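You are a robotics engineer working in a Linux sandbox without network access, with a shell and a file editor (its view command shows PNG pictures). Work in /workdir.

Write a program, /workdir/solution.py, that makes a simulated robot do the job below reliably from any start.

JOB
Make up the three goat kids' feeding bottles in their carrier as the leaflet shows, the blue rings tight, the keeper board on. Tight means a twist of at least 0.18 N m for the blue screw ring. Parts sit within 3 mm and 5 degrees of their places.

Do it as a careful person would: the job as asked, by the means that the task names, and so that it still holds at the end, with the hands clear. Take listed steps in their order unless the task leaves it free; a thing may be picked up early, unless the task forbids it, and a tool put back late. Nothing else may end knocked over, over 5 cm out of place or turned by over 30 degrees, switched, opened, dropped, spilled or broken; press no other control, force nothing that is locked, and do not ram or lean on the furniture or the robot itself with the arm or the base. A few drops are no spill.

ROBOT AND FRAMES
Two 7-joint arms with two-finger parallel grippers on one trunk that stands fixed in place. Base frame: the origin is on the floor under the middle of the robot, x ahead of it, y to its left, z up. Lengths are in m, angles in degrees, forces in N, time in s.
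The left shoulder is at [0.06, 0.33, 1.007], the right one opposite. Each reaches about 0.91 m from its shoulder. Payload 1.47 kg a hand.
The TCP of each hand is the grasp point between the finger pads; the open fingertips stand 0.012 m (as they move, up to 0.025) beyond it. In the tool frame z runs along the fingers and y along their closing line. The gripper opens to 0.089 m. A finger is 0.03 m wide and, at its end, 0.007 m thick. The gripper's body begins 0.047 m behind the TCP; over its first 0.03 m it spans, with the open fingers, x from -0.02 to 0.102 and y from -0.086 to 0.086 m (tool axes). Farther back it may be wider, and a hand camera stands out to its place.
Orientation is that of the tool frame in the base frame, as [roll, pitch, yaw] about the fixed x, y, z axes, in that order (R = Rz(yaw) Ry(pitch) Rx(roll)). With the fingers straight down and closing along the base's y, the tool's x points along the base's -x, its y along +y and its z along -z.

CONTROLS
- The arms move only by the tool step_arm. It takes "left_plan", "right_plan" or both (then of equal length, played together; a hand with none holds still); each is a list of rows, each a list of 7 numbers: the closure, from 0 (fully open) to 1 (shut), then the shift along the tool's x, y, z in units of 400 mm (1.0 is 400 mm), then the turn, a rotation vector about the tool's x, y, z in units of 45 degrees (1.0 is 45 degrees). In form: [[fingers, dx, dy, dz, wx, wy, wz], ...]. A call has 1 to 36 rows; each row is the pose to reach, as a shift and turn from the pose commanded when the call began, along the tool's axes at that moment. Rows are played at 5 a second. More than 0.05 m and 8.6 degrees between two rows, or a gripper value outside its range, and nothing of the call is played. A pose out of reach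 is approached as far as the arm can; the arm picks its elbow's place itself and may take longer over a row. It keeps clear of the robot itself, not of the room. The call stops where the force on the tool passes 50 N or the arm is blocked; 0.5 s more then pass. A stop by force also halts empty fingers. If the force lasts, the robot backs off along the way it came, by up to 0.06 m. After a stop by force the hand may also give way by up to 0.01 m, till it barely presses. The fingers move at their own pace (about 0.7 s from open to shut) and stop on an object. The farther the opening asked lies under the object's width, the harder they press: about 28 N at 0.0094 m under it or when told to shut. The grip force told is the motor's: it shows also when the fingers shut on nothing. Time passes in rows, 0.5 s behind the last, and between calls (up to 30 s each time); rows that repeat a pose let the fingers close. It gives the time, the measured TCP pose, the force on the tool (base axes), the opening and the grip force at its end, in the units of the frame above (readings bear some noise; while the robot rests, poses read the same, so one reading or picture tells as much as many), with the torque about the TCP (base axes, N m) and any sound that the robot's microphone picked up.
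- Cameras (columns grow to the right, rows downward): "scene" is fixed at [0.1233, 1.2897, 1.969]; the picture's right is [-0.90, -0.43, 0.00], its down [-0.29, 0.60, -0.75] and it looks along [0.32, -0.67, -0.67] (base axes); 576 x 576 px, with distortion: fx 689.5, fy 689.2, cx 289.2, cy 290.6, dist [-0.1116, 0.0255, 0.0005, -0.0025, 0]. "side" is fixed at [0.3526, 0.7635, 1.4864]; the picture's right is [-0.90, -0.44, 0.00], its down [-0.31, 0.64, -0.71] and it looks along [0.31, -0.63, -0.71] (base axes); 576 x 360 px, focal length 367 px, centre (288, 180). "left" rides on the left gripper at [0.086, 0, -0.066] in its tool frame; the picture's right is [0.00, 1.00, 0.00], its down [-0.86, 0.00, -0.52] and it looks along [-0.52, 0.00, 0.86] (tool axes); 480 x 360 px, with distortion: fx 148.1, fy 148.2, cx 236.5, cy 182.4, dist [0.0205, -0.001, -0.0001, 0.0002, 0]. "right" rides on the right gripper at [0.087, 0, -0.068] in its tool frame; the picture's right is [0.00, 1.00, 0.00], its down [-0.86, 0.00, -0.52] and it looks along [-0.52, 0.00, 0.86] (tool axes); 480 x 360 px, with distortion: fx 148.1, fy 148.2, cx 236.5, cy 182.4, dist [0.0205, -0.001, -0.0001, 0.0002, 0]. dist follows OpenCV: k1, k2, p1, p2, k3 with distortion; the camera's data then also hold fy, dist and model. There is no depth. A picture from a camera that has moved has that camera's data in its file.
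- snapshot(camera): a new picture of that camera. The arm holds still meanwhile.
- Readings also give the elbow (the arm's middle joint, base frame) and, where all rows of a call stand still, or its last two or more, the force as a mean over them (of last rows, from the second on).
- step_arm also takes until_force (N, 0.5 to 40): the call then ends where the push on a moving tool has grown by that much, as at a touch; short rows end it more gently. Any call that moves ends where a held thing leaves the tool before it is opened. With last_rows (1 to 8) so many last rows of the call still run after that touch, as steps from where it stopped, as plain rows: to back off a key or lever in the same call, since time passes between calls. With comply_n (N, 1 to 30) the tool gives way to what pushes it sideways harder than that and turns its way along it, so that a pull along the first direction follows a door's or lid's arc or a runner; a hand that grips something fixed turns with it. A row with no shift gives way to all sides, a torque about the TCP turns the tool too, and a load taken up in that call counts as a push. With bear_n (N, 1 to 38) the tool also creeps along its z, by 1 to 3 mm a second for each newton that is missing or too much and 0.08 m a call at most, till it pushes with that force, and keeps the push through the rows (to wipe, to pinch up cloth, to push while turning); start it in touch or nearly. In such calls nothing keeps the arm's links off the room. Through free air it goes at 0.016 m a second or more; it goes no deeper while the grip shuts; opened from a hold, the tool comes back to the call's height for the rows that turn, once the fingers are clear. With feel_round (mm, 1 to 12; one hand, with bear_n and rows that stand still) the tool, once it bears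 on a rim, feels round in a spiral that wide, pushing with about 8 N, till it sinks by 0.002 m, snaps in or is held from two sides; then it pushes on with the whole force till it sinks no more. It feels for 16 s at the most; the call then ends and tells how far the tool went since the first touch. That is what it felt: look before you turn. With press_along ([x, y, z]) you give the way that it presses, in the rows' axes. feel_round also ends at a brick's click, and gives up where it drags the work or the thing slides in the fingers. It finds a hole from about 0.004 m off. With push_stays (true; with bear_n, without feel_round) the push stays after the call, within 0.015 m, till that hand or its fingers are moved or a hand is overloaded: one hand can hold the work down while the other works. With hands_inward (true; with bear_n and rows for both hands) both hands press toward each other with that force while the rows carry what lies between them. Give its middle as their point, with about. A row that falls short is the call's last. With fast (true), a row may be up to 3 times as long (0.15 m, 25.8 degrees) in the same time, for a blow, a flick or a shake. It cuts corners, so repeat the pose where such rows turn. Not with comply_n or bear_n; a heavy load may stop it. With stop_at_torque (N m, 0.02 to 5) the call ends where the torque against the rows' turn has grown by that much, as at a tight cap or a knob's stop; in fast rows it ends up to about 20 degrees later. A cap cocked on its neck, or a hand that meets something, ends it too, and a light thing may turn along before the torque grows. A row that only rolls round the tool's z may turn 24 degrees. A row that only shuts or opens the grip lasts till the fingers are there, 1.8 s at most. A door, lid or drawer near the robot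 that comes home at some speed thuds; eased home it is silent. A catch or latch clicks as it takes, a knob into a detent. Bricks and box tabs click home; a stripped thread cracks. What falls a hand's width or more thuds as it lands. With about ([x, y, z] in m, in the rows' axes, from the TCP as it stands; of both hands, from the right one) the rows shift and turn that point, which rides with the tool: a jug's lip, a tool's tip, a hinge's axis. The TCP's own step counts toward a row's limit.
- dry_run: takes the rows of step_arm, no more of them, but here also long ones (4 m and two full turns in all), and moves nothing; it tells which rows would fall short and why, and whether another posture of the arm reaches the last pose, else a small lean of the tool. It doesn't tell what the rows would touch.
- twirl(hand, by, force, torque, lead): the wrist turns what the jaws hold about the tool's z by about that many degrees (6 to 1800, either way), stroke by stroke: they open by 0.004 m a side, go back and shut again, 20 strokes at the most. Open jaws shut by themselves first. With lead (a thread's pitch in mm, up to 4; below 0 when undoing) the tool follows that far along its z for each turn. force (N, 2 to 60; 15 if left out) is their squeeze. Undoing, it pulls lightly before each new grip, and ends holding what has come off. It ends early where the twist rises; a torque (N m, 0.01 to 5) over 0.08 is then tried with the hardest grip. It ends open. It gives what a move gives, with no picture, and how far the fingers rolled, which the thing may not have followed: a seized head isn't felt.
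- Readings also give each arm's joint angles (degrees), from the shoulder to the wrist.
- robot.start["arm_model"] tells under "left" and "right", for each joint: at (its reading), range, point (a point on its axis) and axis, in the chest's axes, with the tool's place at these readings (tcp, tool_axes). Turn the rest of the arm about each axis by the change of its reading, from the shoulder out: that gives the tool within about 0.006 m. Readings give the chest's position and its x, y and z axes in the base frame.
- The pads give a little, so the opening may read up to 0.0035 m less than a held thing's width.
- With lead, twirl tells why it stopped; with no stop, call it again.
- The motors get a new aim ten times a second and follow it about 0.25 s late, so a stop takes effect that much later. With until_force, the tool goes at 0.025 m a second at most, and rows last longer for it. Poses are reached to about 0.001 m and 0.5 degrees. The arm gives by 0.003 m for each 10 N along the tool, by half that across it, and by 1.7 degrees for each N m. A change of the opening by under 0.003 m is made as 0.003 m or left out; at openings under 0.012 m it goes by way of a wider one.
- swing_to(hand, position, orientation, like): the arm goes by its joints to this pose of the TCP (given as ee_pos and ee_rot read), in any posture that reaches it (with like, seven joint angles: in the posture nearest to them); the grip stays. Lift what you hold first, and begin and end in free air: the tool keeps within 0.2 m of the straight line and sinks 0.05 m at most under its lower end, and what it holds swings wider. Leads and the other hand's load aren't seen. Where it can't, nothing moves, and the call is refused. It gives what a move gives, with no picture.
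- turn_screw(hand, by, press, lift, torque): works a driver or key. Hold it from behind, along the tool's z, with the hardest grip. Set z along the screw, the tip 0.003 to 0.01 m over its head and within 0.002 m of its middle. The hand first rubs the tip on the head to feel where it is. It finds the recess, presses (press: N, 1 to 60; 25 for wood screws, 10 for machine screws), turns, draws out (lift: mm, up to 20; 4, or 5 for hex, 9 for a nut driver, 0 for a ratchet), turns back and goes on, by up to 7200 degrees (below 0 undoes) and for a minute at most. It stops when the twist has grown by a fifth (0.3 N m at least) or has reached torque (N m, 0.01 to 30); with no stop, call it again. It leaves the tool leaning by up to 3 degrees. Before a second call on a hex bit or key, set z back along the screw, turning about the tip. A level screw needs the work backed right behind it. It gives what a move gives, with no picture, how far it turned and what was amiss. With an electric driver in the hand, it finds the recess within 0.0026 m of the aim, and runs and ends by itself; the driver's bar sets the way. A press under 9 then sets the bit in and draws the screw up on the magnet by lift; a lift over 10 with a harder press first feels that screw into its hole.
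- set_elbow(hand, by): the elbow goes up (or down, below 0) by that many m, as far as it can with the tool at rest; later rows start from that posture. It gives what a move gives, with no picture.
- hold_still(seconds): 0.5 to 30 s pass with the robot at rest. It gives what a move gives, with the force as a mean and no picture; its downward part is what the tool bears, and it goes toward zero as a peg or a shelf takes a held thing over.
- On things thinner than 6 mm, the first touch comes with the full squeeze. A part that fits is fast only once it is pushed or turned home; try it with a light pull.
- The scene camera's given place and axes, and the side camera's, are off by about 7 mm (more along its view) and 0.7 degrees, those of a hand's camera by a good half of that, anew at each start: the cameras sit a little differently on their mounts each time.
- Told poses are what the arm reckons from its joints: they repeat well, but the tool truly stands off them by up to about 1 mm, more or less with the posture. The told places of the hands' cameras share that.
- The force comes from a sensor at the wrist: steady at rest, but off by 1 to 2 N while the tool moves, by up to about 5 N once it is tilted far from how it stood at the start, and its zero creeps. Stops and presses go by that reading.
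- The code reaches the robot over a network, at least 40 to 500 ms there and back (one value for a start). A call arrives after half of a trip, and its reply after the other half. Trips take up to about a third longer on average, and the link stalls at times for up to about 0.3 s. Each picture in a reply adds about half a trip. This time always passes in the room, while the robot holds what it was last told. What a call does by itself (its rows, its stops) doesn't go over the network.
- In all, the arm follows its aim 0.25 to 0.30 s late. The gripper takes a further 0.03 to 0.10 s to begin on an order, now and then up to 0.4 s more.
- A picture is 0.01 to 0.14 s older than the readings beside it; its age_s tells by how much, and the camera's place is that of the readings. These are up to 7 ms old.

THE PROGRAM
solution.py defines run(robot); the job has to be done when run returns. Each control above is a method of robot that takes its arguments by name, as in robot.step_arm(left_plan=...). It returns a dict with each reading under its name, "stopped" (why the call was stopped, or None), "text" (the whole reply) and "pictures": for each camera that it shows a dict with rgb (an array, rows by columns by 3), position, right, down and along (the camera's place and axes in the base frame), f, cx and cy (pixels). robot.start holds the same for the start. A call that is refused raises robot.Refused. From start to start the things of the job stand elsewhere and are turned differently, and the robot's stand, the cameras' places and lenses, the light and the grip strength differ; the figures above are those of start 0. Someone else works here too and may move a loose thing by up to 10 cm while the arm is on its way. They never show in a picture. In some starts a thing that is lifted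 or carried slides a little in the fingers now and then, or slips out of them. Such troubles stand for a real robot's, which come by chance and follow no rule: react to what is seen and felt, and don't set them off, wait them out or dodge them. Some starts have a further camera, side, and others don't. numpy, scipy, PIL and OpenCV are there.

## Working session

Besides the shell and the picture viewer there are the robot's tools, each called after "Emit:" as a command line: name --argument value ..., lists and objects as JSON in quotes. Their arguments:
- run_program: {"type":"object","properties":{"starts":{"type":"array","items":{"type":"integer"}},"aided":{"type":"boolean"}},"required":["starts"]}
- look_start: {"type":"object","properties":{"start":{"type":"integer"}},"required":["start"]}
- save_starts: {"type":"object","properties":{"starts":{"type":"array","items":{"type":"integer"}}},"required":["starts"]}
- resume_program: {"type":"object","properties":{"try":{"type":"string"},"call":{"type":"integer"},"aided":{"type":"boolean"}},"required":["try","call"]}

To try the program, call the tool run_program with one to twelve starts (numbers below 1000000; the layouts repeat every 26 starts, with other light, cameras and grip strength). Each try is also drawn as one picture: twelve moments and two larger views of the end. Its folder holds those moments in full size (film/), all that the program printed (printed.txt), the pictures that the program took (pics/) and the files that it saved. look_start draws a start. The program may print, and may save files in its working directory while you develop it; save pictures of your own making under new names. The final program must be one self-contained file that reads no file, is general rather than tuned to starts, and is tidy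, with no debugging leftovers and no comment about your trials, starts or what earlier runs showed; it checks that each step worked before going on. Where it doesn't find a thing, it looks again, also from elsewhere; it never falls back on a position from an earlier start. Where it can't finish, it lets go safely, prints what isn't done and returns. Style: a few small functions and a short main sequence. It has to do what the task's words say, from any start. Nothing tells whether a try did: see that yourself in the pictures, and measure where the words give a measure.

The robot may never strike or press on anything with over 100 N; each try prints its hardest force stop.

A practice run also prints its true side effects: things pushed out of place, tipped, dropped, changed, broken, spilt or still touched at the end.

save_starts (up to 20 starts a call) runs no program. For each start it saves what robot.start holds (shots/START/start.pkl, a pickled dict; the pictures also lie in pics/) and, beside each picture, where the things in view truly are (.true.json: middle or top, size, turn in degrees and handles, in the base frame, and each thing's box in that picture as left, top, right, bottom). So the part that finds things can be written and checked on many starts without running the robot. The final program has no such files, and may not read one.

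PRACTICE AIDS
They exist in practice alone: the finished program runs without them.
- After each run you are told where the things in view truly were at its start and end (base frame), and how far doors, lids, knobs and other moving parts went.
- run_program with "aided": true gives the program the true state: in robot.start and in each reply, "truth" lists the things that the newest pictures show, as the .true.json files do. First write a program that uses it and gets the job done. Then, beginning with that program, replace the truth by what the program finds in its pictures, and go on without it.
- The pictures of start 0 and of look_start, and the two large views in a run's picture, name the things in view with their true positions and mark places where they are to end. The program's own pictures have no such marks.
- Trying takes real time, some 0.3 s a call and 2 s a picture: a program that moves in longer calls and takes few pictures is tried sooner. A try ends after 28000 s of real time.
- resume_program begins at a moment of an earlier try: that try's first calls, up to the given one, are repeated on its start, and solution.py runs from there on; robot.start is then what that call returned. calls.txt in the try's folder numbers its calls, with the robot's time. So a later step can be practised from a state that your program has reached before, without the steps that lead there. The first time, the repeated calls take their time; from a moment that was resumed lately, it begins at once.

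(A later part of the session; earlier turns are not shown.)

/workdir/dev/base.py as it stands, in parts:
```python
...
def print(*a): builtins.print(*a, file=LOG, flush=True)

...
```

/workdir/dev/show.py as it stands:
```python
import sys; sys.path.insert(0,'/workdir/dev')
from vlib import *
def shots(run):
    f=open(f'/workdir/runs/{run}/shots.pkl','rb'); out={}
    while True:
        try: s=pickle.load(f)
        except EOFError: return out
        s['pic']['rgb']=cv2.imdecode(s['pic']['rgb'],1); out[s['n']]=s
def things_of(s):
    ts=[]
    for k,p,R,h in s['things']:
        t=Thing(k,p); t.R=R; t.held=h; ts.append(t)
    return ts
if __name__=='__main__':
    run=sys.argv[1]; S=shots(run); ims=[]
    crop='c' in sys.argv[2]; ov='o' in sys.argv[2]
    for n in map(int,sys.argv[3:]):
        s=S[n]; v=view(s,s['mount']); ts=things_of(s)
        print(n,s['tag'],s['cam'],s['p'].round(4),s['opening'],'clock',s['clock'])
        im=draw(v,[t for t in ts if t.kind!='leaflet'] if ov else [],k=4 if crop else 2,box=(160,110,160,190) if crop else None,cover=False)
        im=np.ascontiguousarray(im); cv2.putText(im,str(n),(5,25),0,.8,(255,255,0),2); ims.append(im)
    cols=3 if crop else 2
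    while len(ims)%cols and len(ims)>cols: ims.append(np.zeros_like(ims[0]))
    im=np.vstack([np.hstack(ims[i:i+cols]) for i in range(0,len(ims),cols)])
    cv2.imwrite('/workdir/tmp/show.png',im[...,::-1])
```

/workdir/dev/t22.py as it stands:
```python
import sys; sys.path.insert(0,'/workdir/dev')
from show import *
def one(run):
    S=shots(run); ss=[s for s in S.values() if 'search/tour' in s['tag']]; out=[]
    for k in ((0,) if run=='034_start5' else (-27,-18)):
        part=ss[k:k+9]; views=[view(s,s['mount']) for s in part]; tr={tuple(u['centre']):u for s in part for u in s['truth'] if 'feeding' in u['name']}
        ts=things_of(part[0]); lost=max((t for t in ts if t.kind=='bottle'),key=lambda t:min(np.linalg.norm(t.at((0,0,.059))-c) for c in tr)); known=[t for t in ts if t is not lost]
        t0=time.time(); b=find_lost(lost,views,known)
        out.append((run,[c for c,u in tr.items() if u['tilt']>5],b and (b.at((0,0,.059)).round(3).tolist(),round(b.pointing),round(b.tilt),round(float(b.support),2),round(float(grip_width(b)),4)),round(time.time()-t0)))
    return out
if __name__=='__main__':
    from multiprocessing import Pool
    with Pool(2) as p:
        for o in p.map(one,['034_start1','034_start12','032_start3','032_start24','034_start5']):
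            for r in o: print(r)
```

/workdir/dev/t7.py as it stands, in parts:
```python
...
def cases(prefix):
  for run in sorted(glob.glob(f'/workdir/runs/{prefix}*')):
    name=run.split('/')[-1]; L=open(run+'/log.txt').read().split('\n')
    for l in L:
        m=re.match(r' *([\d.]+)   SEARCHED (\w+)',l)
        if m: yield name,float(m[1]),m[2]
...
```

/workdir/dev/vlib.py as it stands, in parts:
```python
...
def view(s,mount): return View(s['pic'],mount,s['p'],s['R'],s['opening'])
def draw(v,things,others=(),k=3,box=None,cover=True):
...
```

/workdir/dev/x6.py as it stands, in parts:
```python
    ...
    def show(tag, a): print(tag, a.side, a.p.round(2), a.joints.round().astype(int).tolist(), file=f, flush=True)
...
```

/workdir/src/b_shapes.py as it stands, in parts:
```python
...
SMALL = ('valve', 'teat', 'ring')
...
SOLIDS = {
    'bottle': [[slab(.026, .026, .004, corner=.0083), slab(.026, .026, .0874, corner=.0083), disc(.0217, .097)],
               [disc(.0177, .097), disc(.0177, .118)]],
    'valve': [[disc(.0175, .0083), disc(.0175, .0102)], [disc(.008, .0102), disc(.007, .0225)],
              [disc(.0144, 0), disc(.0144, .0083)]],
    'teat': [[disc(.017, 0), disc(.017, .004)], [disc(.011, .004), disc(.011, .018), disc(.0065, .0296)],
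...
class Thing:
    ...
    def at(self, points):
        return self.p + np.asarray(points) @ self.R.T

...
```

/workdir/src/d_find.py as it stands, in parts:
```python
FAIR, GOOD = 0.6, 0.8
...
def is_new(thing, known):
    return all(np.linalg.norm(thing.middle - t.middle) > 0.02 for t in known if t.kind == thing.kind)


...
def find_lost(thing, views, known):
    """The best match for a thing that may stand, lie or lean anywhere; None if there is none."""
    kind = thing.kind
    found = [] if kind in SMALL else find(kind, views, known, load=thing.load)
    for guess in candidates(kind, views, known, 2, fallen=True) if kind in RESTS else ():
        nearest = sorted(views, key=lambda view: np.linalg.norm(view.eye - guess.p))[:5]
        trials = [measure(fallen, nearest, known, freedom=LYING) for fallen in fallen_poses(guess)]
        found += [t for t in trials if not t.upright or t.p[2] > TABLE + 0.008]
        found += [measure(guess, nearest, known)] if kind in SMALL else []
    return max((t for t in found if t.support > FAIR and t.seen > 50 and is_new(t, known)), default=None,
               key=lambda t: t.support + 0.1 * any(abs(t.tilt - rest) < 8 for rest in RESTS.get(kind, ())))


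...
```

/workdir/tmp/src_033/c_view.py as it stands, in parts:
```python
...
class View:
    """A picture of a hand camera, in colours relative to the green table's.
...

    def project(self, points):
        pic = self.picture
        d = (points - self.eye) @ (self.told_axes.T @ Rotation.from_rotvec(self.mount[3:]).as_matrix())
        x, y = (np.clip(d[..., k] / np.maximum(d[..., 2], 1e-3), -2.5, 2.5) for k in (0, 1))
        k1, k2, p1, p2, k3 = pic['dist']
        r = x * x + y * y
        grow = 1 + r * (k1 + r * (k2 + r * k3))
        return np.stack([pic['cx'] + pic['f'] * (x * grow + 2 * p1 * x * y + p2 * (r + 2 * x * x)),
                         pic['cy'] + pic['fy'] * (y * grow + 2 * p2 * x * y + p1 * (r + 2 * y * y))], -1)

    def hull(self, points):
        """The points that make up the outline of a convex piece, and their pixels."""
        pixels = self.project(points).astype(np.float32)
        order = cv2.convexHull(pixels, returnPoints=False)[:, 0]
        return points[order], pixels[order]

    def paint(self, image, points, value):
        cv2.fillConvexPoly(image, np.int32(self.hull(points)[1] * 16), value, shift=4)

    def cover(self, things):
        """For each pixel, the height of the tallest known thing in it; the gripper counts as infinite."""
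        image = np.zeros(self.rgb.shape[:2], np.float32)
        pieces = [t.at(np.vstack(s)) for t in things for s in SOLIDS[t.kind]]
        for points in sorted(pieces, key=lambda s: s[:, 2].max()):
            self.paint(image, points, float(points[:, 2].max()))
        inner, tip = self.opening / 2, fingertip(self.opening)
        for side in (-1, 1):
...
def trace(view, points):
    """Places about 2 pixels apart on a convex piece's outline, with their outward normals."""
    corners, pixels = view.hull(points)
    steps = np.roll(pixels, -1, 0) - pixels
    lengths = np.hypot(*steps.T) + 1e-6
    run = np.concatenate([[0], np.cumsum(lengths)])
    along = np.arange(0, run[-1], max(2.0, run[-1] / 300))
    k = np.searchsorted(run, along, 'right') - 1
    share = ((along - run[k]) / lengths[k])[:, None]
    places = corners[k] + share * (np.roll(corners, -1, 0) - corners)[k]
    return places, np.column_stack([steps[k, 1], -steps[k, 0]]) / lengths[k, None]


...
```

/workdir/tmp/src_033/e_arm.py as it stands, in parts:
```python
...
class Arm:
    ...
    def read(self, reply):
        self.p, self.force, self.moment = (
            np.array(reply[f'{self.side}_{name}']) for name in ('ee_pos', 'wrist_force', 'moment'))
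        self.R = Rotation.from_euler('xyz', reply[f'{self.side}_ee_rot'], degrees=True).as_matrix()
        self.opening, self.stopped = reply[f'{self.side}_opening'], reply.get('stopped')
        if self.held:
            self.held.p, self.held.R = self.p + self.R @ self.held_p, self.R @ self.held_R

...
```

View /workdir/tmp/show.png

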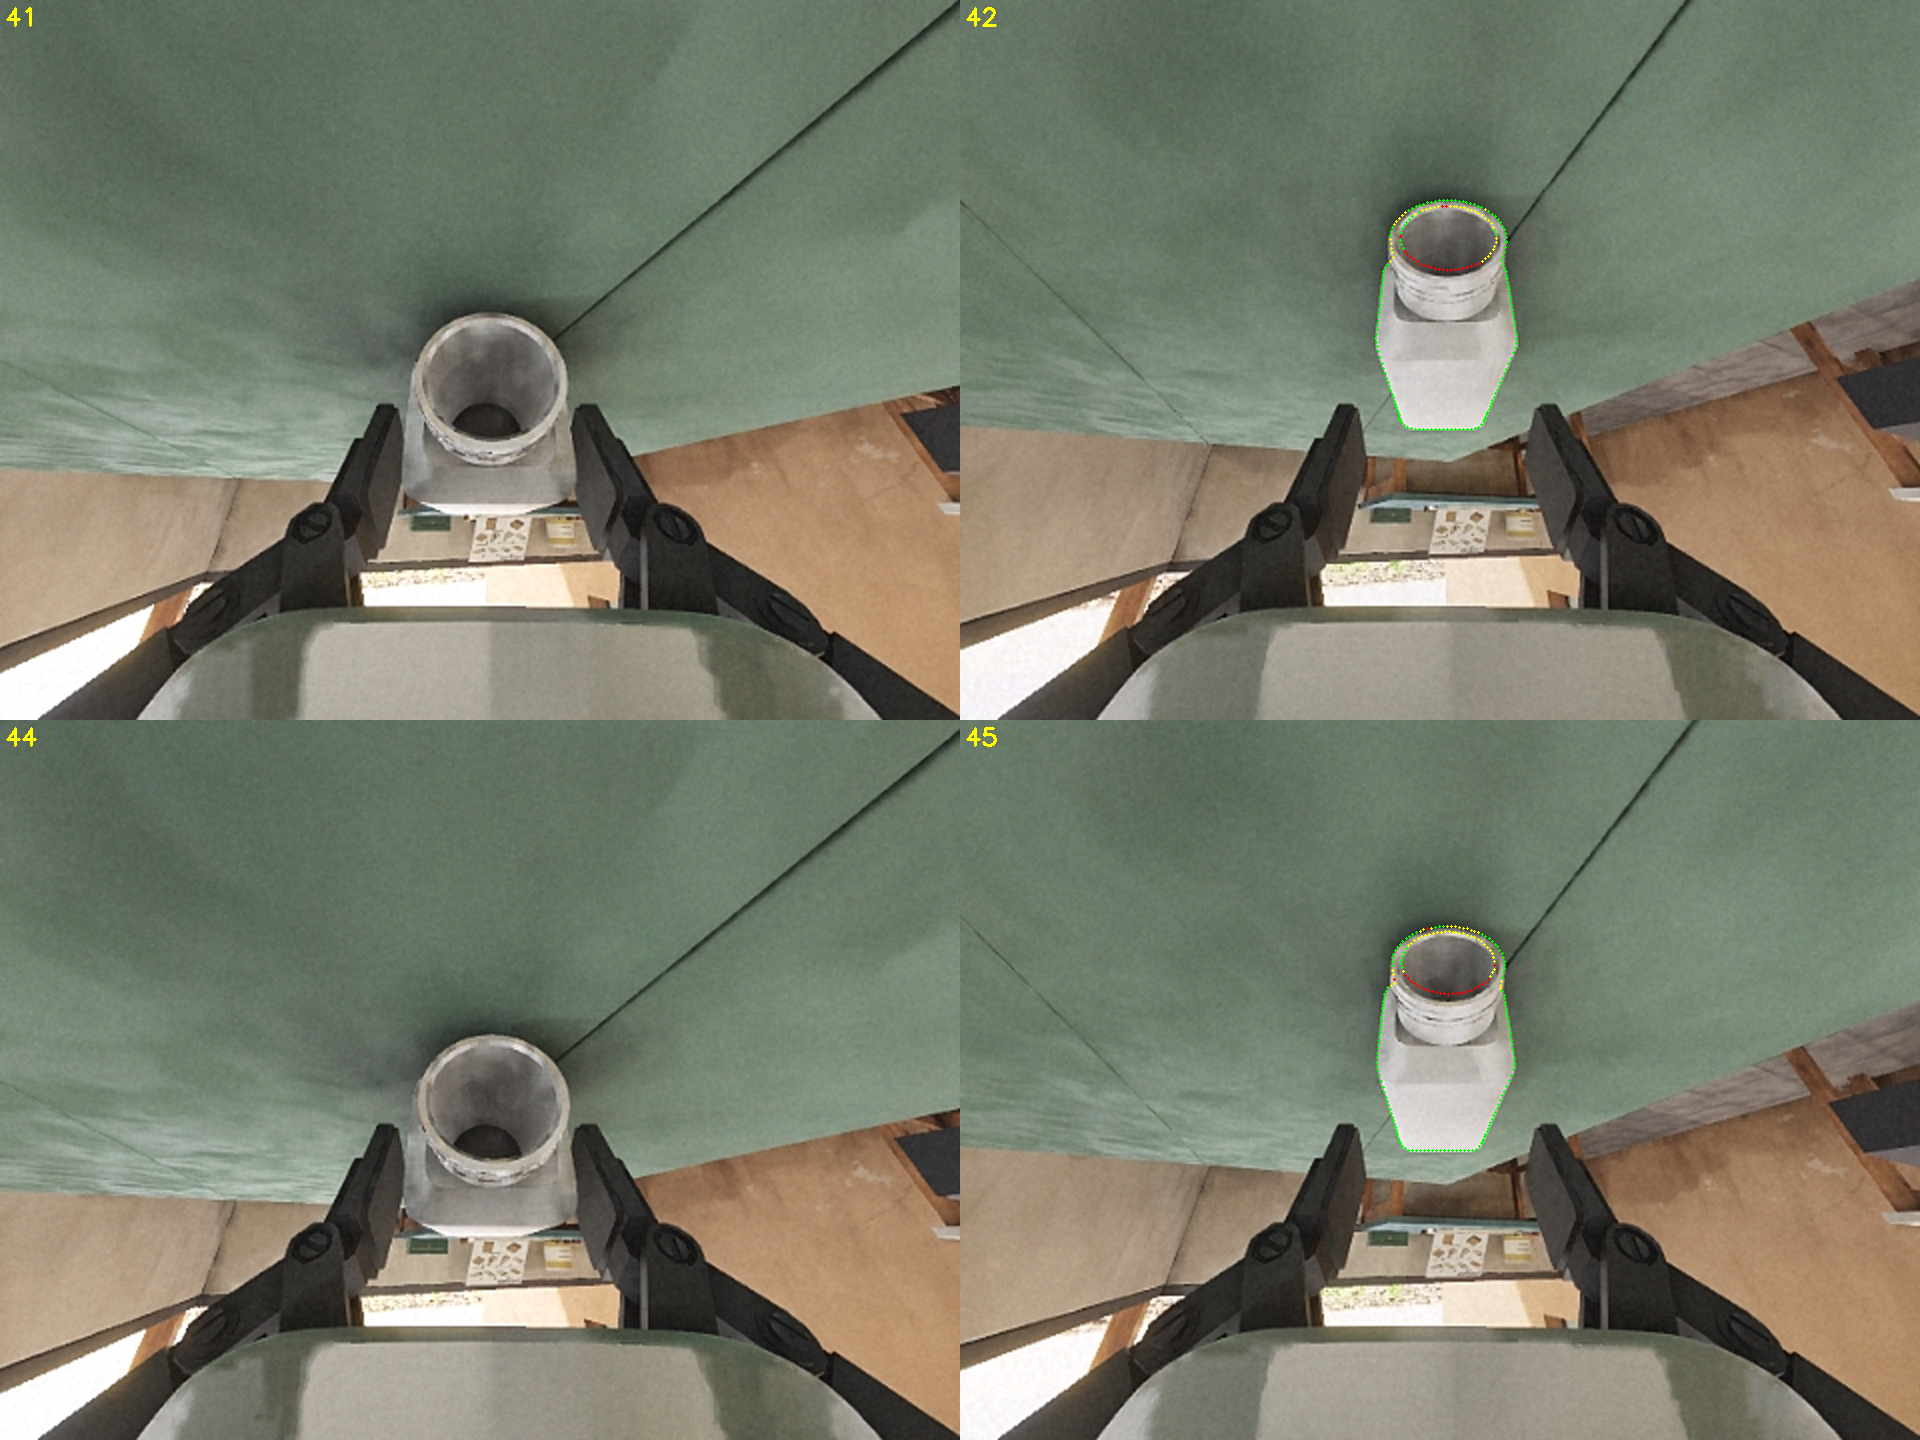

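```bash
cd /workdir && cat > dev/t24.py <<'E'
import sys; sys.path.insert(0,'/workdir/dev')
from show import *
S=shots('035_start1'); s=S[41]; v=view(s,s['mount']); ts=things_of(s)
base=(v.cover([])>0).mean()
for t in ts:
    depth=[((t.at(np.vstack(k))-v.eye)@v.told_axes[2]) for k in SOLIDS[t.kind]]
    print(t.kind,t.p.round(3),'covers %.2f'%((v.cover([t])>0).mean()-base),[(round(d.min(),3),round(d.max(),3)) for d in depth])
E
python3 dev/t24.py
```

```text
carrier [0.75  0.152 0.74 ] covers 0.75 [(np.float64(-0.276), np.float64(-0.003)), (np.float64(-0.093), np.float64(-0.046)), (np.float64(-0.287), np.float64(-0.24))]
bottle [0.74  0.069 0.755] covers 0.00 [(np.float64(-0.267), np.float64(-0.171)), (np.float64(-0.269), np.float64(-0.228))]
bottle [0.75  0.152 0.755] covers 0.00 [(np.float64(-0.204), np.float64(-0.107)), (np.float64(-0.205), np.float64(-0.164))]
board [0.571 0.125 0.74 ] covers 0.00 [(np.float64(-0.219), np.float64(0.036))]
ring [ 0.742 -0.251  0.74 ] covers 0.00 [(np.float64(-0.478), np.float64(-0.43))]
ring [ 0.866 -0.152  0.74 ] covers 0.00 [(np.float64(-0.442), np.float64(-0.394))]
ring [ 0.764 -0.06   0.74 ] covers 0.00 [(np.float64(-0.332), np.float64(-0.284))]
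valve [ 0.583 -0.092  0.74 ] covers 0.00 [(np.float64(-0.286), np.float64(-0.254)), (np.float64(-0.283), np.float64(-0.264)), (np.float64(-0.282), np.float64(-0.253))]
valve [ 0.653 -0.132  0.74 ] covers 0.00 [(np.float64(-0.343), np.float64(-0.311)), (np.float64(-0.34), np.float64(-0.321)), (np.float64(-0.339), np.float64(-0.31))]
valve [ 0.586 -0.217  0.74 ] covers 0.00 [(np.float64(-0.389), np.float64(-0.357)), (np.float64(-0.385), np.float64(-0.366)), (np.float64(-0.385), np.float64(-0.356))]
teat [ 0.74  -0.176  0.74 ] covers 0.00 [(np.float64(-0.405), np.float64(-0.373)), (np.float64(-0.408), np.float64(-0.381)), (np.float64(-0.414), np.float64(-0.397))]
teat [ 0.669 -0.068  0.74 ] covers 0.00 [(np.float64(-0.293), np.float64(-0.261)), (np.float64(-0.296), np.float64(-0.268)), (np.float64(-0.302), np.float64(-0.285))]
teat [ 0.655 -0.191  0.74 ] covers 0.00 [(np.float64(-0.388), np.float64(-0.356)), (np.float64(-0.391), np.float64(-0.364)), (np.float64(-0.397), np.float64(-0.38))]
leaflet [1.034 0.15  0.74 ] covers 0.00 [(np.float64(-0.35), np.float64(-0.025)), (np.float64(-0.428), np.float64(-0.024)), (np.float64(-0.525), np.float64(-0.024))]
bottle [0.673 0.506 0.766] covers 0.04 [(np.float64(0.078), np.float64(0.183)), (np.float64(0.062), np.float64(0.098))]
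```

```bash
cd /workdir && cp -r src tmp/src_035 && python3 - <<'E'
p='src/c_view.py'; s=open(p).read()
old='''    def paint(self, image, points, value):
        cv2.fillConvexPoly(image, np.int32(self.hull(points)[1] * 16), value, shift=4)
'''
new='''    def paint(self, image, points, value):
        """Fill in as much of a convex piece as lies in front of the camera."""
        depth = (points - self.eye) @ self.told_axes[2:].T - 0.002
        front = depth[:, 0] > 0
        if front.any():
            near, far = points[front, None], points[~front]
            cuts = near + (far - near) * depth[front, None] / (depth[front, None] - depth[~front])
            points = np.vstack([points[front], cuts.reshape(-1, 3)])
            cv2.fillConvexPoly(image, np.int32(self.hull(points)[1] * 16), value, shift=4)
'''
assert old in s; open(p,'w').write(s.replace(old,new))
E
python3 dev/t24.py | cut -c1-60 | head -3
cat > dev/t25.py <<'E'
# compare old and new cover over all logged shots
import sys; sys.path.insert(0,'/workdir/dev')
from show import *
import collections
def old_paint(self,image,points,value): cv2.fillConvexPoly(image, np.int32(self.hull(points)[1] * 16), value, shift=4)
new_paint=View.paint
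def one(run):
    out=[]
    for n,s in shots(run).items():
        v=view(s,s['mount']); ts=things_of(s)
        View.paint=old_paint; a=v.cover(ts)>0
        View.paint=new_paint; b=v.cover(ts)>0
        out.append((run,n,s['tag'],(a&~b).mean(),(b&~a).mean()))
    return out
from multiprocessing import Pool
with Pool(2) as p: R=sum(p.map(one,[r.split('/')[-1] for a in sys.argv[1:] for r in sorted(glob.glob(f'/workdir/runs/{a}*'))]),[])
print(len(R))
c=collections.defaultdict(list)
for r in R: c[r[2].split('/')[-1]].append(r)
for k,v in c.items():
    lo=np.array([r[3] for r in v]); mo=np.array([r[4] for r in v])
    print(k,len(v),'less>2%%: %d max %.2f %s'%((lo>.02).sum(),lo.max(),v[lo.argmax()][:2]),'| more>2%%: %d max %.2f %s'%((mo>.02).sum(),mo.max(),v[mo.argmax()][:2]))
E
python3 dev/t25.py 033 025 035
```

```text
carrier [0.75  0.152 0.74 ] covers 0.00 [(np.float64(-0.276)
bottle [0.74  0.069 0.755] covers 0.00 [(np.float64(-0.267),
bottle [0.75  0.152 0.755] covers 0.00 [(np.float64(-0.204),
1954
tour 882 less>2%: 0 max 0.00 ('033_start106', 1) | more>2%: 0 max 0.01 ('035_start21', 80)
try_to_take 675 less>2%: 92 max 0.73 ('025_start18', 86) | more>2%: 7 max 0.17 ('025_start21', 82)
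aim 181 less>2%: 0 max 0.00 ('033_start116', 36) | more>2%: 0 max 0.01 ('033_start116', 24)
sits 145 less>2%: 0 max 0.01 ('033_start116', 25) | more>2%: 1 max 0.02 ('035_start25', 51)
set_down 69 less>2%: 0 max 0.01 ('033_start115', 51) | more>2%: 0 max 0.00 ('033_start106', 51)
draw_off 2 less>2%: 0 max 0.00 ('033_start115', 61) | more>2%: 0 max 0.00 ('033_start115', 61)
```

```bash
cd /workdir && cat > dev/t26.py <<'E'
import sys; sys.path.insert(0,'/workdir/dev')
from show import *
def old_paint(self,image,points,value): cv2.fillConvexPoly(image, np.int32(self.hull(points)[1] * 16), value, shift=4)
new_paint=View.paint
rows=[]
for run,n in (('025_start21',82),('025_start18',86),('035_start1',41)):
    s=shots(run)[n]; v=view(s,s['mount']); ts=things_of(s); ims=[]
    for f in (old_paint,new_paint):
        View.paint=f; c=v.cover(ts)>0; im=v.picture['rgb'].copy(); im[c]=im[c]*.6+np.array([100,0,0]); ims.append(im)
    rows.append(np.hstack(ims))
cv2.imwrite('tmp/show.png',np.vstack(rows)[...,::-1])
E
python3 dev/t26.py
```

```text
(no output)
```

View /workdir/tmp/show.png

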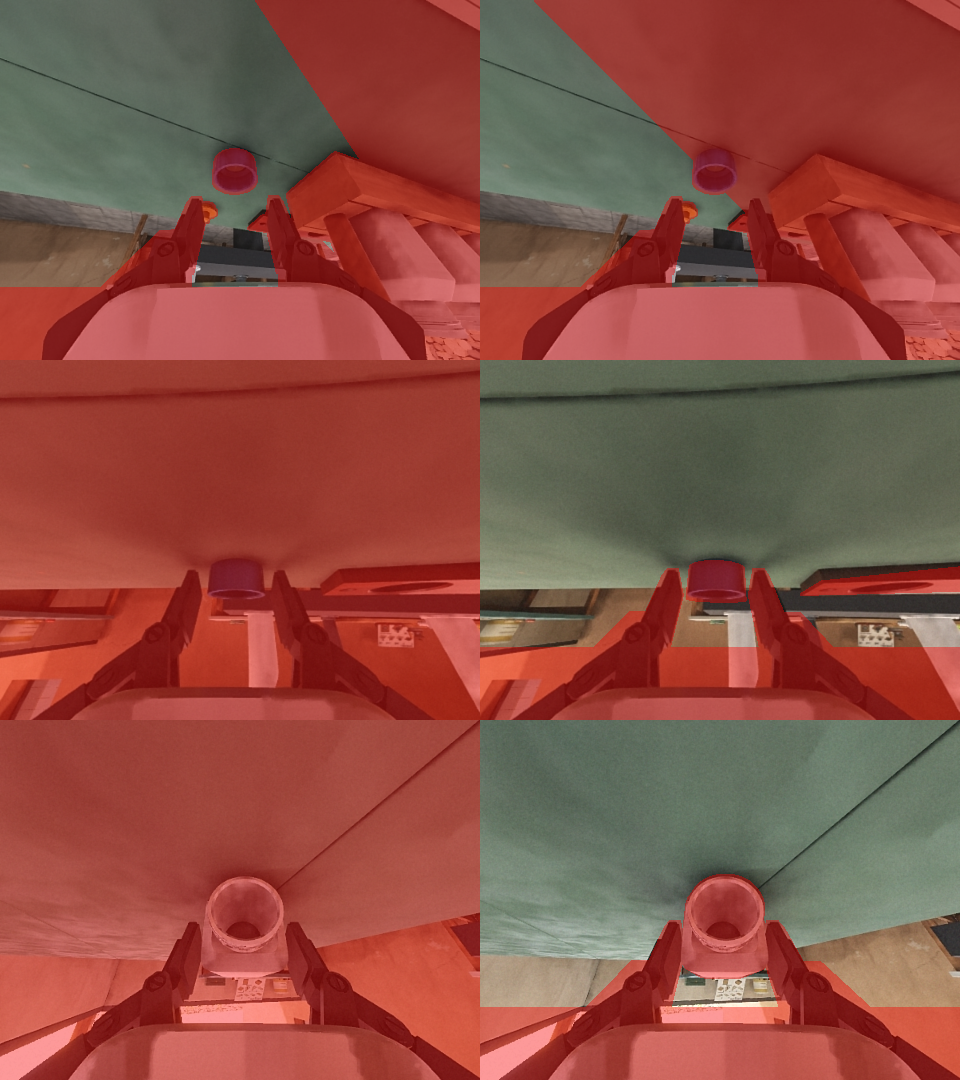

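```bash
cd /workdir && python3 - <<'E'
p='src/c_view.py'; s=open(p).read()
def rep(old,new):
    global s
    assert old in s, old; s=s.replace(old,new)
rep('def project(self, points):','def project(self, points, limit=2.5):')
rep('1e-3), -2.5, 2.5) for k','1e-3), -limit, limit) for k')
rep('r = x * x + y * y\n','r = np.minimum(x * x + y * y, 12.5)\n')
rep('''    def hull(self, points):
        """The points that make up the outline of a convex piece, and their pixels."""
        pixels = self.project(points).astype(np.float32)
        order = cv2.convexHull(pixels, returnPoints=False)[:, 0]
        return points[order], pixels[order]

''','')
rep('''self.told_axes[2:].T - 0.002''','''self.told_axes[2:].T - 0.015''')
rep('''            points = np.vstack([points[front], cuts.reshape(-1, 3)])
            cv2.fillConvexPoly(image, np.int32(self.hull(points)[1] * 16), value, shift=4)
''','''            pixels = self.project(np.vstack([points[front], cuts.reshape(-1, 3)]), limit=200)
            cv2.fillConvexPoly(image, cv2.convexHull(np.int32(pixels * 16)), value, shift=4)
''')
rep('''    corners, pixels = view.hull(points)
''','''    pixels = np.float32(view.project(points))
    order = cv2.convexHull(pixels, returnPoints=False)[:, 0]
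    corners, pixels = points[order], pixels[order]
''')
open(p,'w').write(s)
for p in ('dev/t25.py','dev/t26.py'):
    s=open(p).read()
    s=s.replace("np.int32(self.hull(points)[1] * 16)","np.int32(cv2.convexHull(np.float32(self.project(points))) * 16)"); open(p,'w').write(s)
E
grep -n "\.hull" src/*.py dev/vlib.py dev/show.py dev/harness.py; python3 dev/t26.py; time python3 dev/t25.py 033 025 035
```

```text
1954
tour 882 less>2%: 5 max 0.03 ('035_start21', 96) | more>2%: 0 max 0.02 ('035_start21', 147)
try_to_take 675 less>2%: 164 max 0.73 ('025_start18', 104) | more>2%: 17 max 0.10 ('035_start12', 120)
aim 181 less>2%: 9 max 0.03 ('033_start107', 65) | more>2%: 13 max 0.03 ('033_start111', 12)
sits 145 less>2%: 29 max 0.07 ('033_start117', 65) | more>2%: 15 max 0.04 ('033_start115', 13)
set_down 69 less>2%: 4 max 0.02 ('033_start112', 57) | more>2%: 0 max 0.01 ('033_start117', 57)
draw_off 2 less>2%: 0 max 0.00 ('033_start117', 61) | more>2%: 0 max 0.00 ('033_start115', 61)
real	0m12.327s
user	0m23.497s
sys	0m0.480s
```

View /workdir/tmp/show.png

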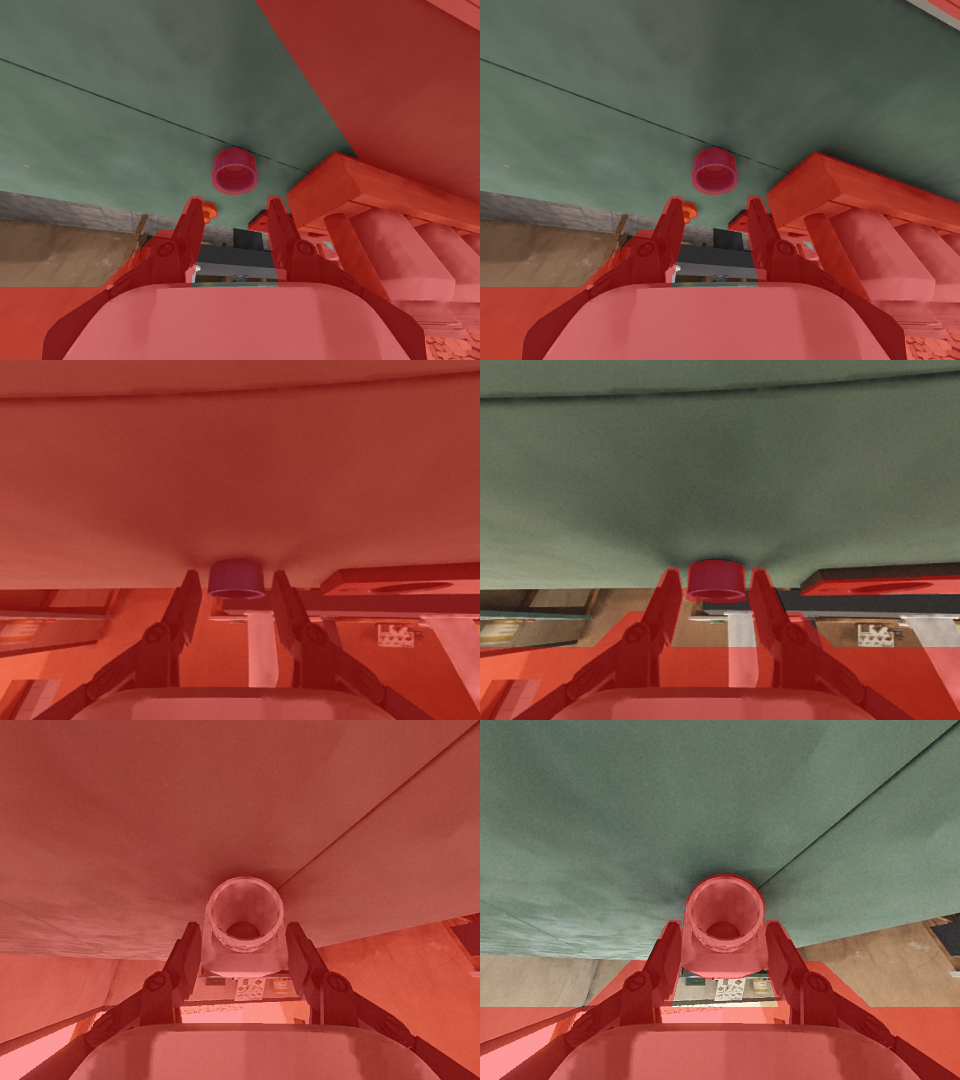

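```bash
cd /workdir; for r in 016 019 020 026 028 033; do grep -H -B2 "DROP" runs/${r}_*/log.txt | grep -E "take #|DROP" | sed -e 's#runs/##; s#/log.txt##' | cut -c1-215 | sed -e "s/'name': //; s/'size.*//; s/open .*//"; done; cat dev/drops3.py; cat dev/falls
```

```text
019_start10: 274.7    DROP left [0.6268, 0.0203, 0.9465] 0.0 valve {'yellow flow valve', 'centre': [0.642, -0.07, 0.751], 
019_start2:  84.9    DROP left [0.7379, 0.4677, 0.8887] 0.0 bottle {'square feeding bottle', 'centre': [0.735, 0.469, 0.799], 
019_start8: 226.6    DROP left [0.6358, 0.0481, 0.9469] 0.0 valve {'yellow flow valve', 'centre': [0.677, -0.045, 0.757], 
026_start44:  57.0    DROP left [0.6331, 0.1335, 1.0236] 0.0 bottle {'square feeding bottle', 'centre': [0.713, 0.391, 0.799], 
026_start44: 256.5    DROP left [0.6389, -0.2278, 0.9472] 0.0 valve {'yellow flow valve', 'centre': [0.533, -0.265, 0.752], 
026_start47: 204.4    DROP left [0.5529, -0.0763, 0.9464] 0.0 valve {'yellow flow valve', 'centre': [0.535, -0.163, 0.751], 
026_start49: 100.4    DROP left [0.6926, 0.4095, 0.8891] 0.0 bottle {'square feeding bottle', 'centre': [0.693, 0.414, 0.799], 
028_start53- 945.9 take #68 left True board [0.571 0.126 0.76 ] h-83 l10 
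028_start53: 947.5    DROP left [0.5717, 0.1242, 0.9087] 0.0 board {'dark keeper board', 'centre': [0.579, 0.126, 0.746], 
028_start55:  80.1    DROP left [0.6425, 0.2585, 1.0233] 0.0 bottle {'square feeding bottle', 'centre': [0.708, 0.397, 0.799], 
028_start62: 226.6    DROP left [0.6192, -0.0091, 0.9475] 0.0 valve {'yellow flow valve', 'centre': [0.62, -0.088, 0.751], 
033_start110: 130.4    DROP left [0.611, 0.3399, 1.0242] 0.0 bottle {'square feeding bottle', 'centre': [0.761, 0.443, 0.799], 
033_start111- 111.3 take #15 left True bottle [0.609 0.341 0.76 ] h1 l15 
033_start111: 113.1    DROP left [0.6142, 0.3321, 1.0234] 0.0 bottle {'square feeding bottle', 'centre': [0.559, 0.41, 0.766], 

# ======== dev: releases in mid-carry, like the natural slip-outs ========
import random
PLAN = ('bottle', 'valve')
_call = Arm.call
def call(a, control, **kw):
    if G.get('armed') and control == 'step_arm' and G['stack'][-1:] == ['aim'] and a.held:
        G['armed'] = False; rows = kw['left_plan']; rnd = random.Random(int(abs(a.p[0] * a.p[1]) * 1e8))
        k = min(rnd.randint(1, 6), len(rows) - 3); rows = rows[:k + 3]
        for r in rows[k:]: r[0] = 1 - (a.width + .008) / .089
        _call(a, control, left_plan=rows); a.jaws(0); a.call('hold_still', seconds=2)
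        G['truth'] = a.robot.snapshot(camera='scene')['truth']
        log('FALL', a.held.kind, 'row', k, [(u['centre'], u['tilt']) for u in G['truth'] if a.held.kind in u['name'] and (u['tilt'] > 5 or u['centre'][2] < .74)], 'call', G['calls'])
        raise Trouble('staged')
    _call(a, control, **kw)
Arm.call = call
def _run(robot):
    job = Job(robot); job.survey()
    for step in STEPS[:3]:
        G['armed'] = step[0] in PLAN
        try: job.do_step(*step)
        except Trouble as t:
            log('TROUBLE gave up', t)
            if step[0] == 'bottle': break
            bad = max(job.of_kind('valve'), key=lambda t: min(np.linalg.norm(t.middle - u['centre']) for u in G['truth'] if 'valve' in u['name']) + t.tilt); job.loose.remove(bad)
    job.withdraw()
#!/bin/bash
cd /workdir; for d in runs/$1*; do echo "== $d"; grep -E "FALL|SEARCHED|TROUBLE (gave|in (search|make|free|set|fetch|aim|put))|set_down|DONE|Error|ROOM|UNSEEN" $d/log.txt | grep -v staged | sed -E 's/ e\[[^]]*\]//; s/ y-?[0-9.]+ s.*//; s/ s[0-9.]+\/.*//; s/ call.*//; s/#[0-9]+ //; s/^ *[0-9.]+ +//; s/set_down left/put/; s/SEARCHED/S/; s/bottle/b/; s/valve/v/' | uniq | tr '\n' ';' | cut -c1-${W:-900}; echo; done
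```

```bash
cd /workdir && dev/mk && awk 'length>120' solution.py; grep -n -i -E "truth|debug|pickle|open\(" solution.py; python3 -m pyflakes solution.py 2>&1 | head; cp -r src tmp/src_036; python3 dev/t22.py
```

```text
1086 solution.py
python3.13: No module named pyflakes
('034_start1', [(0.626, 0.437, 0.773)], ([0.627, 0.437, 0.774], -109, 90, 0.93, 0.0661), 7)
('034_start1', [(0.626, 0.437, 0.773)], ([0.627, 0.437, 0.774], -109, 90, 0.93, 0.0661), 7)
('034_start12', [(0.636, 0.342, 0.766), (0.689, 0.425, 0.773)], ([0.691, 0.422, 0.775], 120, 90, 0.79, 0.0662), 7)
('034_start12', [(0.636, 0.342, 0.766), (0.689, 0.425, 0.773)], ([0.69, 0.422, 0.775], 119, 90, 0.76, 0.0662), 7)
('032_start3', [(0.668, 0.566, 0.773)], ([0.951, 0.06, 0.78], -4, 75, 0.89, 0.0556), 7)
('032_start3', [(0.668, 0.566, 0.773)], ([0.668, 0.566, 0.774], -153, 90, 0.86, 0.0662), 7)
('032_start24', [(0.6, 0.52, 0.773)], ([0.601, 0.519, 0.774], 155, 89, 0.78, 0.0661), 7)
('032_start24', [(0.6, 0.52, 0.773)], ([0.601, 0.519, 0.774], 155, 89, 0.75, 0.0662), 7)
('034_start5', [(0.762, 0.633, 0.766)], ([0.763, 0.629, 0.768], 107, 90, 0.87, 0.0542), 7)
```

```bash
cd /workdir && SRC=tmp/src_035 python3 dev/t22.py | grep 032_start3; cat > dev/t27.py <<'E'
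import sys; sys.path.insert(0,'/workdir/dev')
from show import *
S=shots('032_start3'); ss=[s for s in S.values() if 'search/tour' in s['tag']]
part=ss[-27:-18]; views=[view(s,s['mount']) for s in part]; tr={tuple(u['centre']):u for s in part for u in s['truth'] if 'feeding' in u['name']}
ts=things_of(part[0]); lost=max((t for t in ts if t.kind=='bottle'),key=lambda t:min(np.linalg.norm(t.at((0,0,.059))-c) for c in tr)); known=[t for t in ts if t is not lost]
b=find_lost(lost,views,known); print(b.middle,b.support,b.seen,[ (t.p,t.yaw) for t in ts if t.kind=='leaflet'],[ (u['centre'],u['yaw']) for u in part[0]['truth'] if 'leaflet' in u['name']])
near=sorted(views,key=lambda v:np.linalg.norm(v.eye-b.p))[:4]
ims=[draw(v,[b],k=2,box=None,cover=False) for v in near]
for im,v in zip(ims,near):
    c=cv2.resize(np.uint8(v.cover(known)>0),None,fx=2,fy=2)>0; im[c]=im[c]*.7+np.array([70,0,0])
cv2.imwrite('tmp/show.png',np.vstack([np.hstack(ims[:2]),np.hstack(ims[2:])])[...,::-1])
E
python3 dev/t27.py
```

```text
('032_start3', [(0.668, 0.566, 0.773)], ([0.668, 0.566, 0.774], -153, 91, 0.78, 0.0661), 6)
('032_start3', [(0.668, 0.566, 0.773)], ([0.668, 0.566, 0.774], -153, 90, 0.86, 0.0662), 6)
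[0.95187432 0.06121114 0.77604427] 0.8926427714675551 53 [(array([0.92092239, 0.25508939, 0.74000202]), np.float64(-82.52376545118643))] [([0.92, 0.254, 0.873], -83.0)]
```

View /workdir/tmp/show.png

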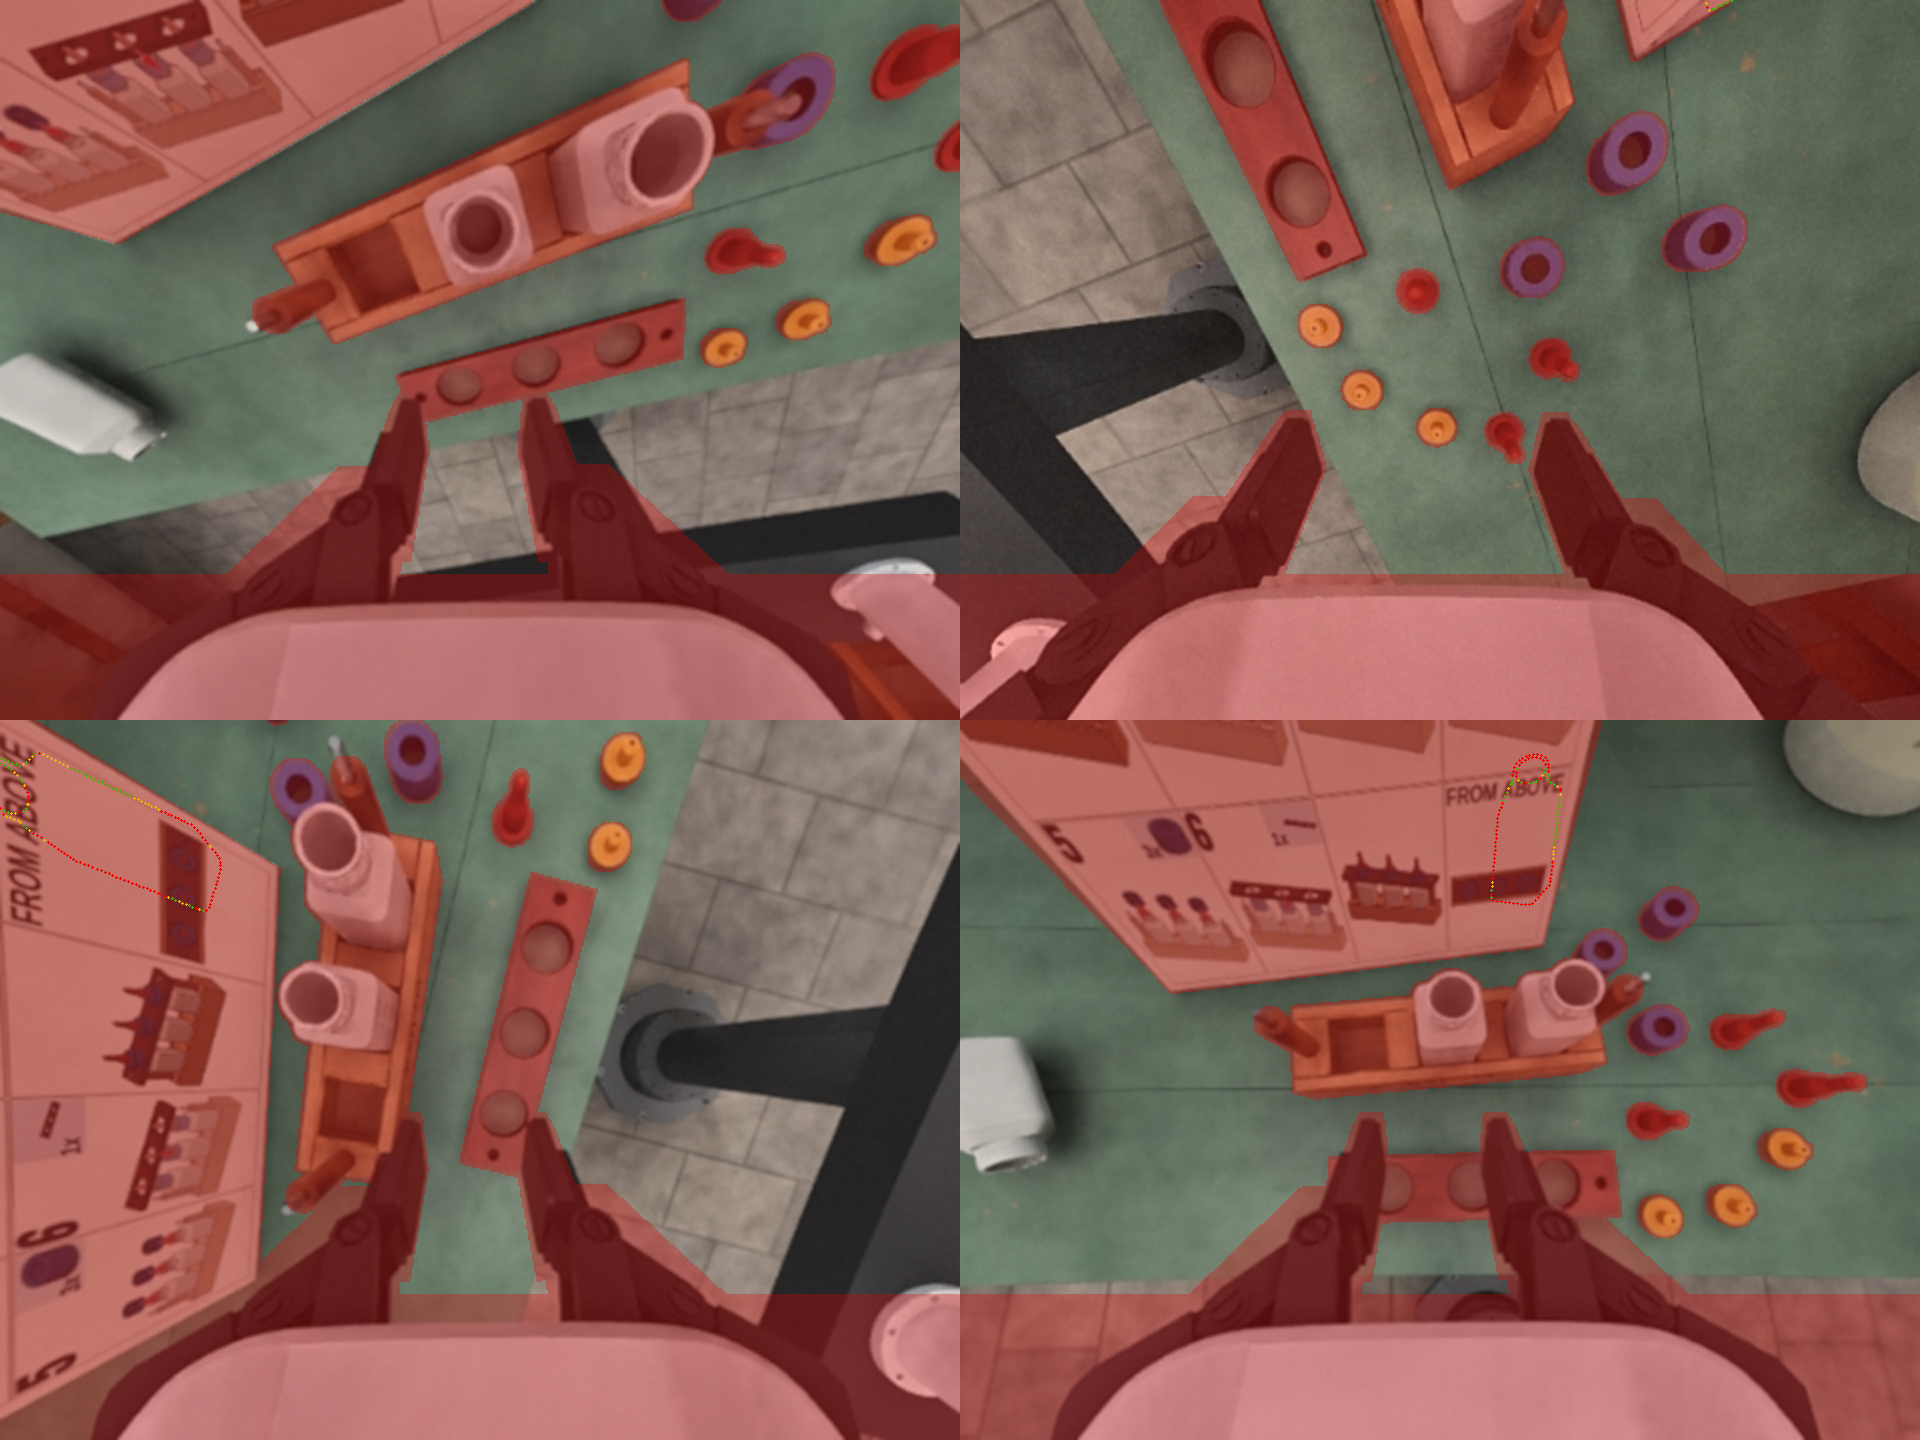

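```bash
cd /workdir && python3 - <<'E'
p='src/d_find.py'; s=open(p).read()
old='''    return max((t for t in found if t.support > FAIR and t.seen > 50 and is_new(t, known)), default=None,
'''
new='''    enough = 50 if kind in SMALL else 170
    return max((t for t in found if t.support > FAIR and t.seen > enough and is_new(t, known)), default=None,
'''
assert old in s; open(p,'w').write(s.replace(old,new))
E
python3 dev/t22.py | cut -c1-140; python3 dev/t7.py 025 033 035 > tmp/t7_new.txt; SRC=tmp/src_035 python3 dev/t7.py 025 033 035 > tmp/t7_old.txt; paste -d'\n' tmp/t7_old.txt tmp/t7_new.txt | awk 'NR%2{a=$0;next}{split(a,x,"|");split($0,y,"|"); match(x[2],/e[0-9]+/); ea=substr(x[2],RSTART+1,RLENGTH-1); match(y[2],/e[0-9]+/); eb=substr(y[2],RSTART+1,RLENGTH-1); if ((ea-eb)^2>9 || (x[2]~/None/)!=(y[2]~/None/)) print a, "=>", y[2]}'
```

```text
('034_start1', [(0.626, 0.437, 0.773)], ([0.627, 0.437, 0.774], -109, 90, 0.93, 0.0661), 10)
('034_start1', [(0.626, 0.437, 0.773)], ([0.627, 0.437, 0.774], -109, 90, 0.93, 0.0661), 8)
('034_start12', [(0.636, 0.342, 0.766), (0.689, 0.425, 0.773)], ([0.691, 0.422, 0.775], 120, 90, 0.79, 0.0662), 9)
('034_start12', [(0.636, 0.342, 0.766), (0.689, 0.425, 0.773)], ([0.69, 0.422, 0.775], 119, 90, 0.76, 0.0662), 8)
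('032_start3', [(0.668, 0.566, 0.773)], ([0.668, 0.566, 0.774], -153, 91, 0.78, 0.0661), 8)
('032_start3', [(0.668, 0.566, 0.773)], ([0.668, 0.566, 0.774], -153, 90, 0.86, 0.0662), 8)
('032_start24', [(0.6, 0.52, 0.773)], ([0.601, 0.519, 0.774], 155, 89, 0.78, 0.0661), 9)
('032_start24', [(0.6, 0.52, 0.773)], ([0.601, 0.519, 0.774], 155, 89, 0.75, 0.0662), 8)
('034_start5', [(0.762, 0.633, 0.766)], ([0.763, 0.629, 0.768], 107, 90, 0.87, 0.0542), 9)
start111 bottle true [0.742, 0.172, 0.807] t0 | t91 s0.64/98 e288 d85 6s =>  None 7s
start12 bottle true [0.884, 0.419, 0.766] t90 | t89 s0.63/157 e407 d164 6s =>  None 7s
start22 bottle true [0.76, 0.061, 0.814] t0 | t90 s0.83/74 e234 d78 5s =>  None 7s
```

```bash
cd /workdir && dev/mk && awk 'length>120' solution.py; rm -rf tmp/src_036; cp -r src tmp/src_036
```

```text
1087 solution.py
```

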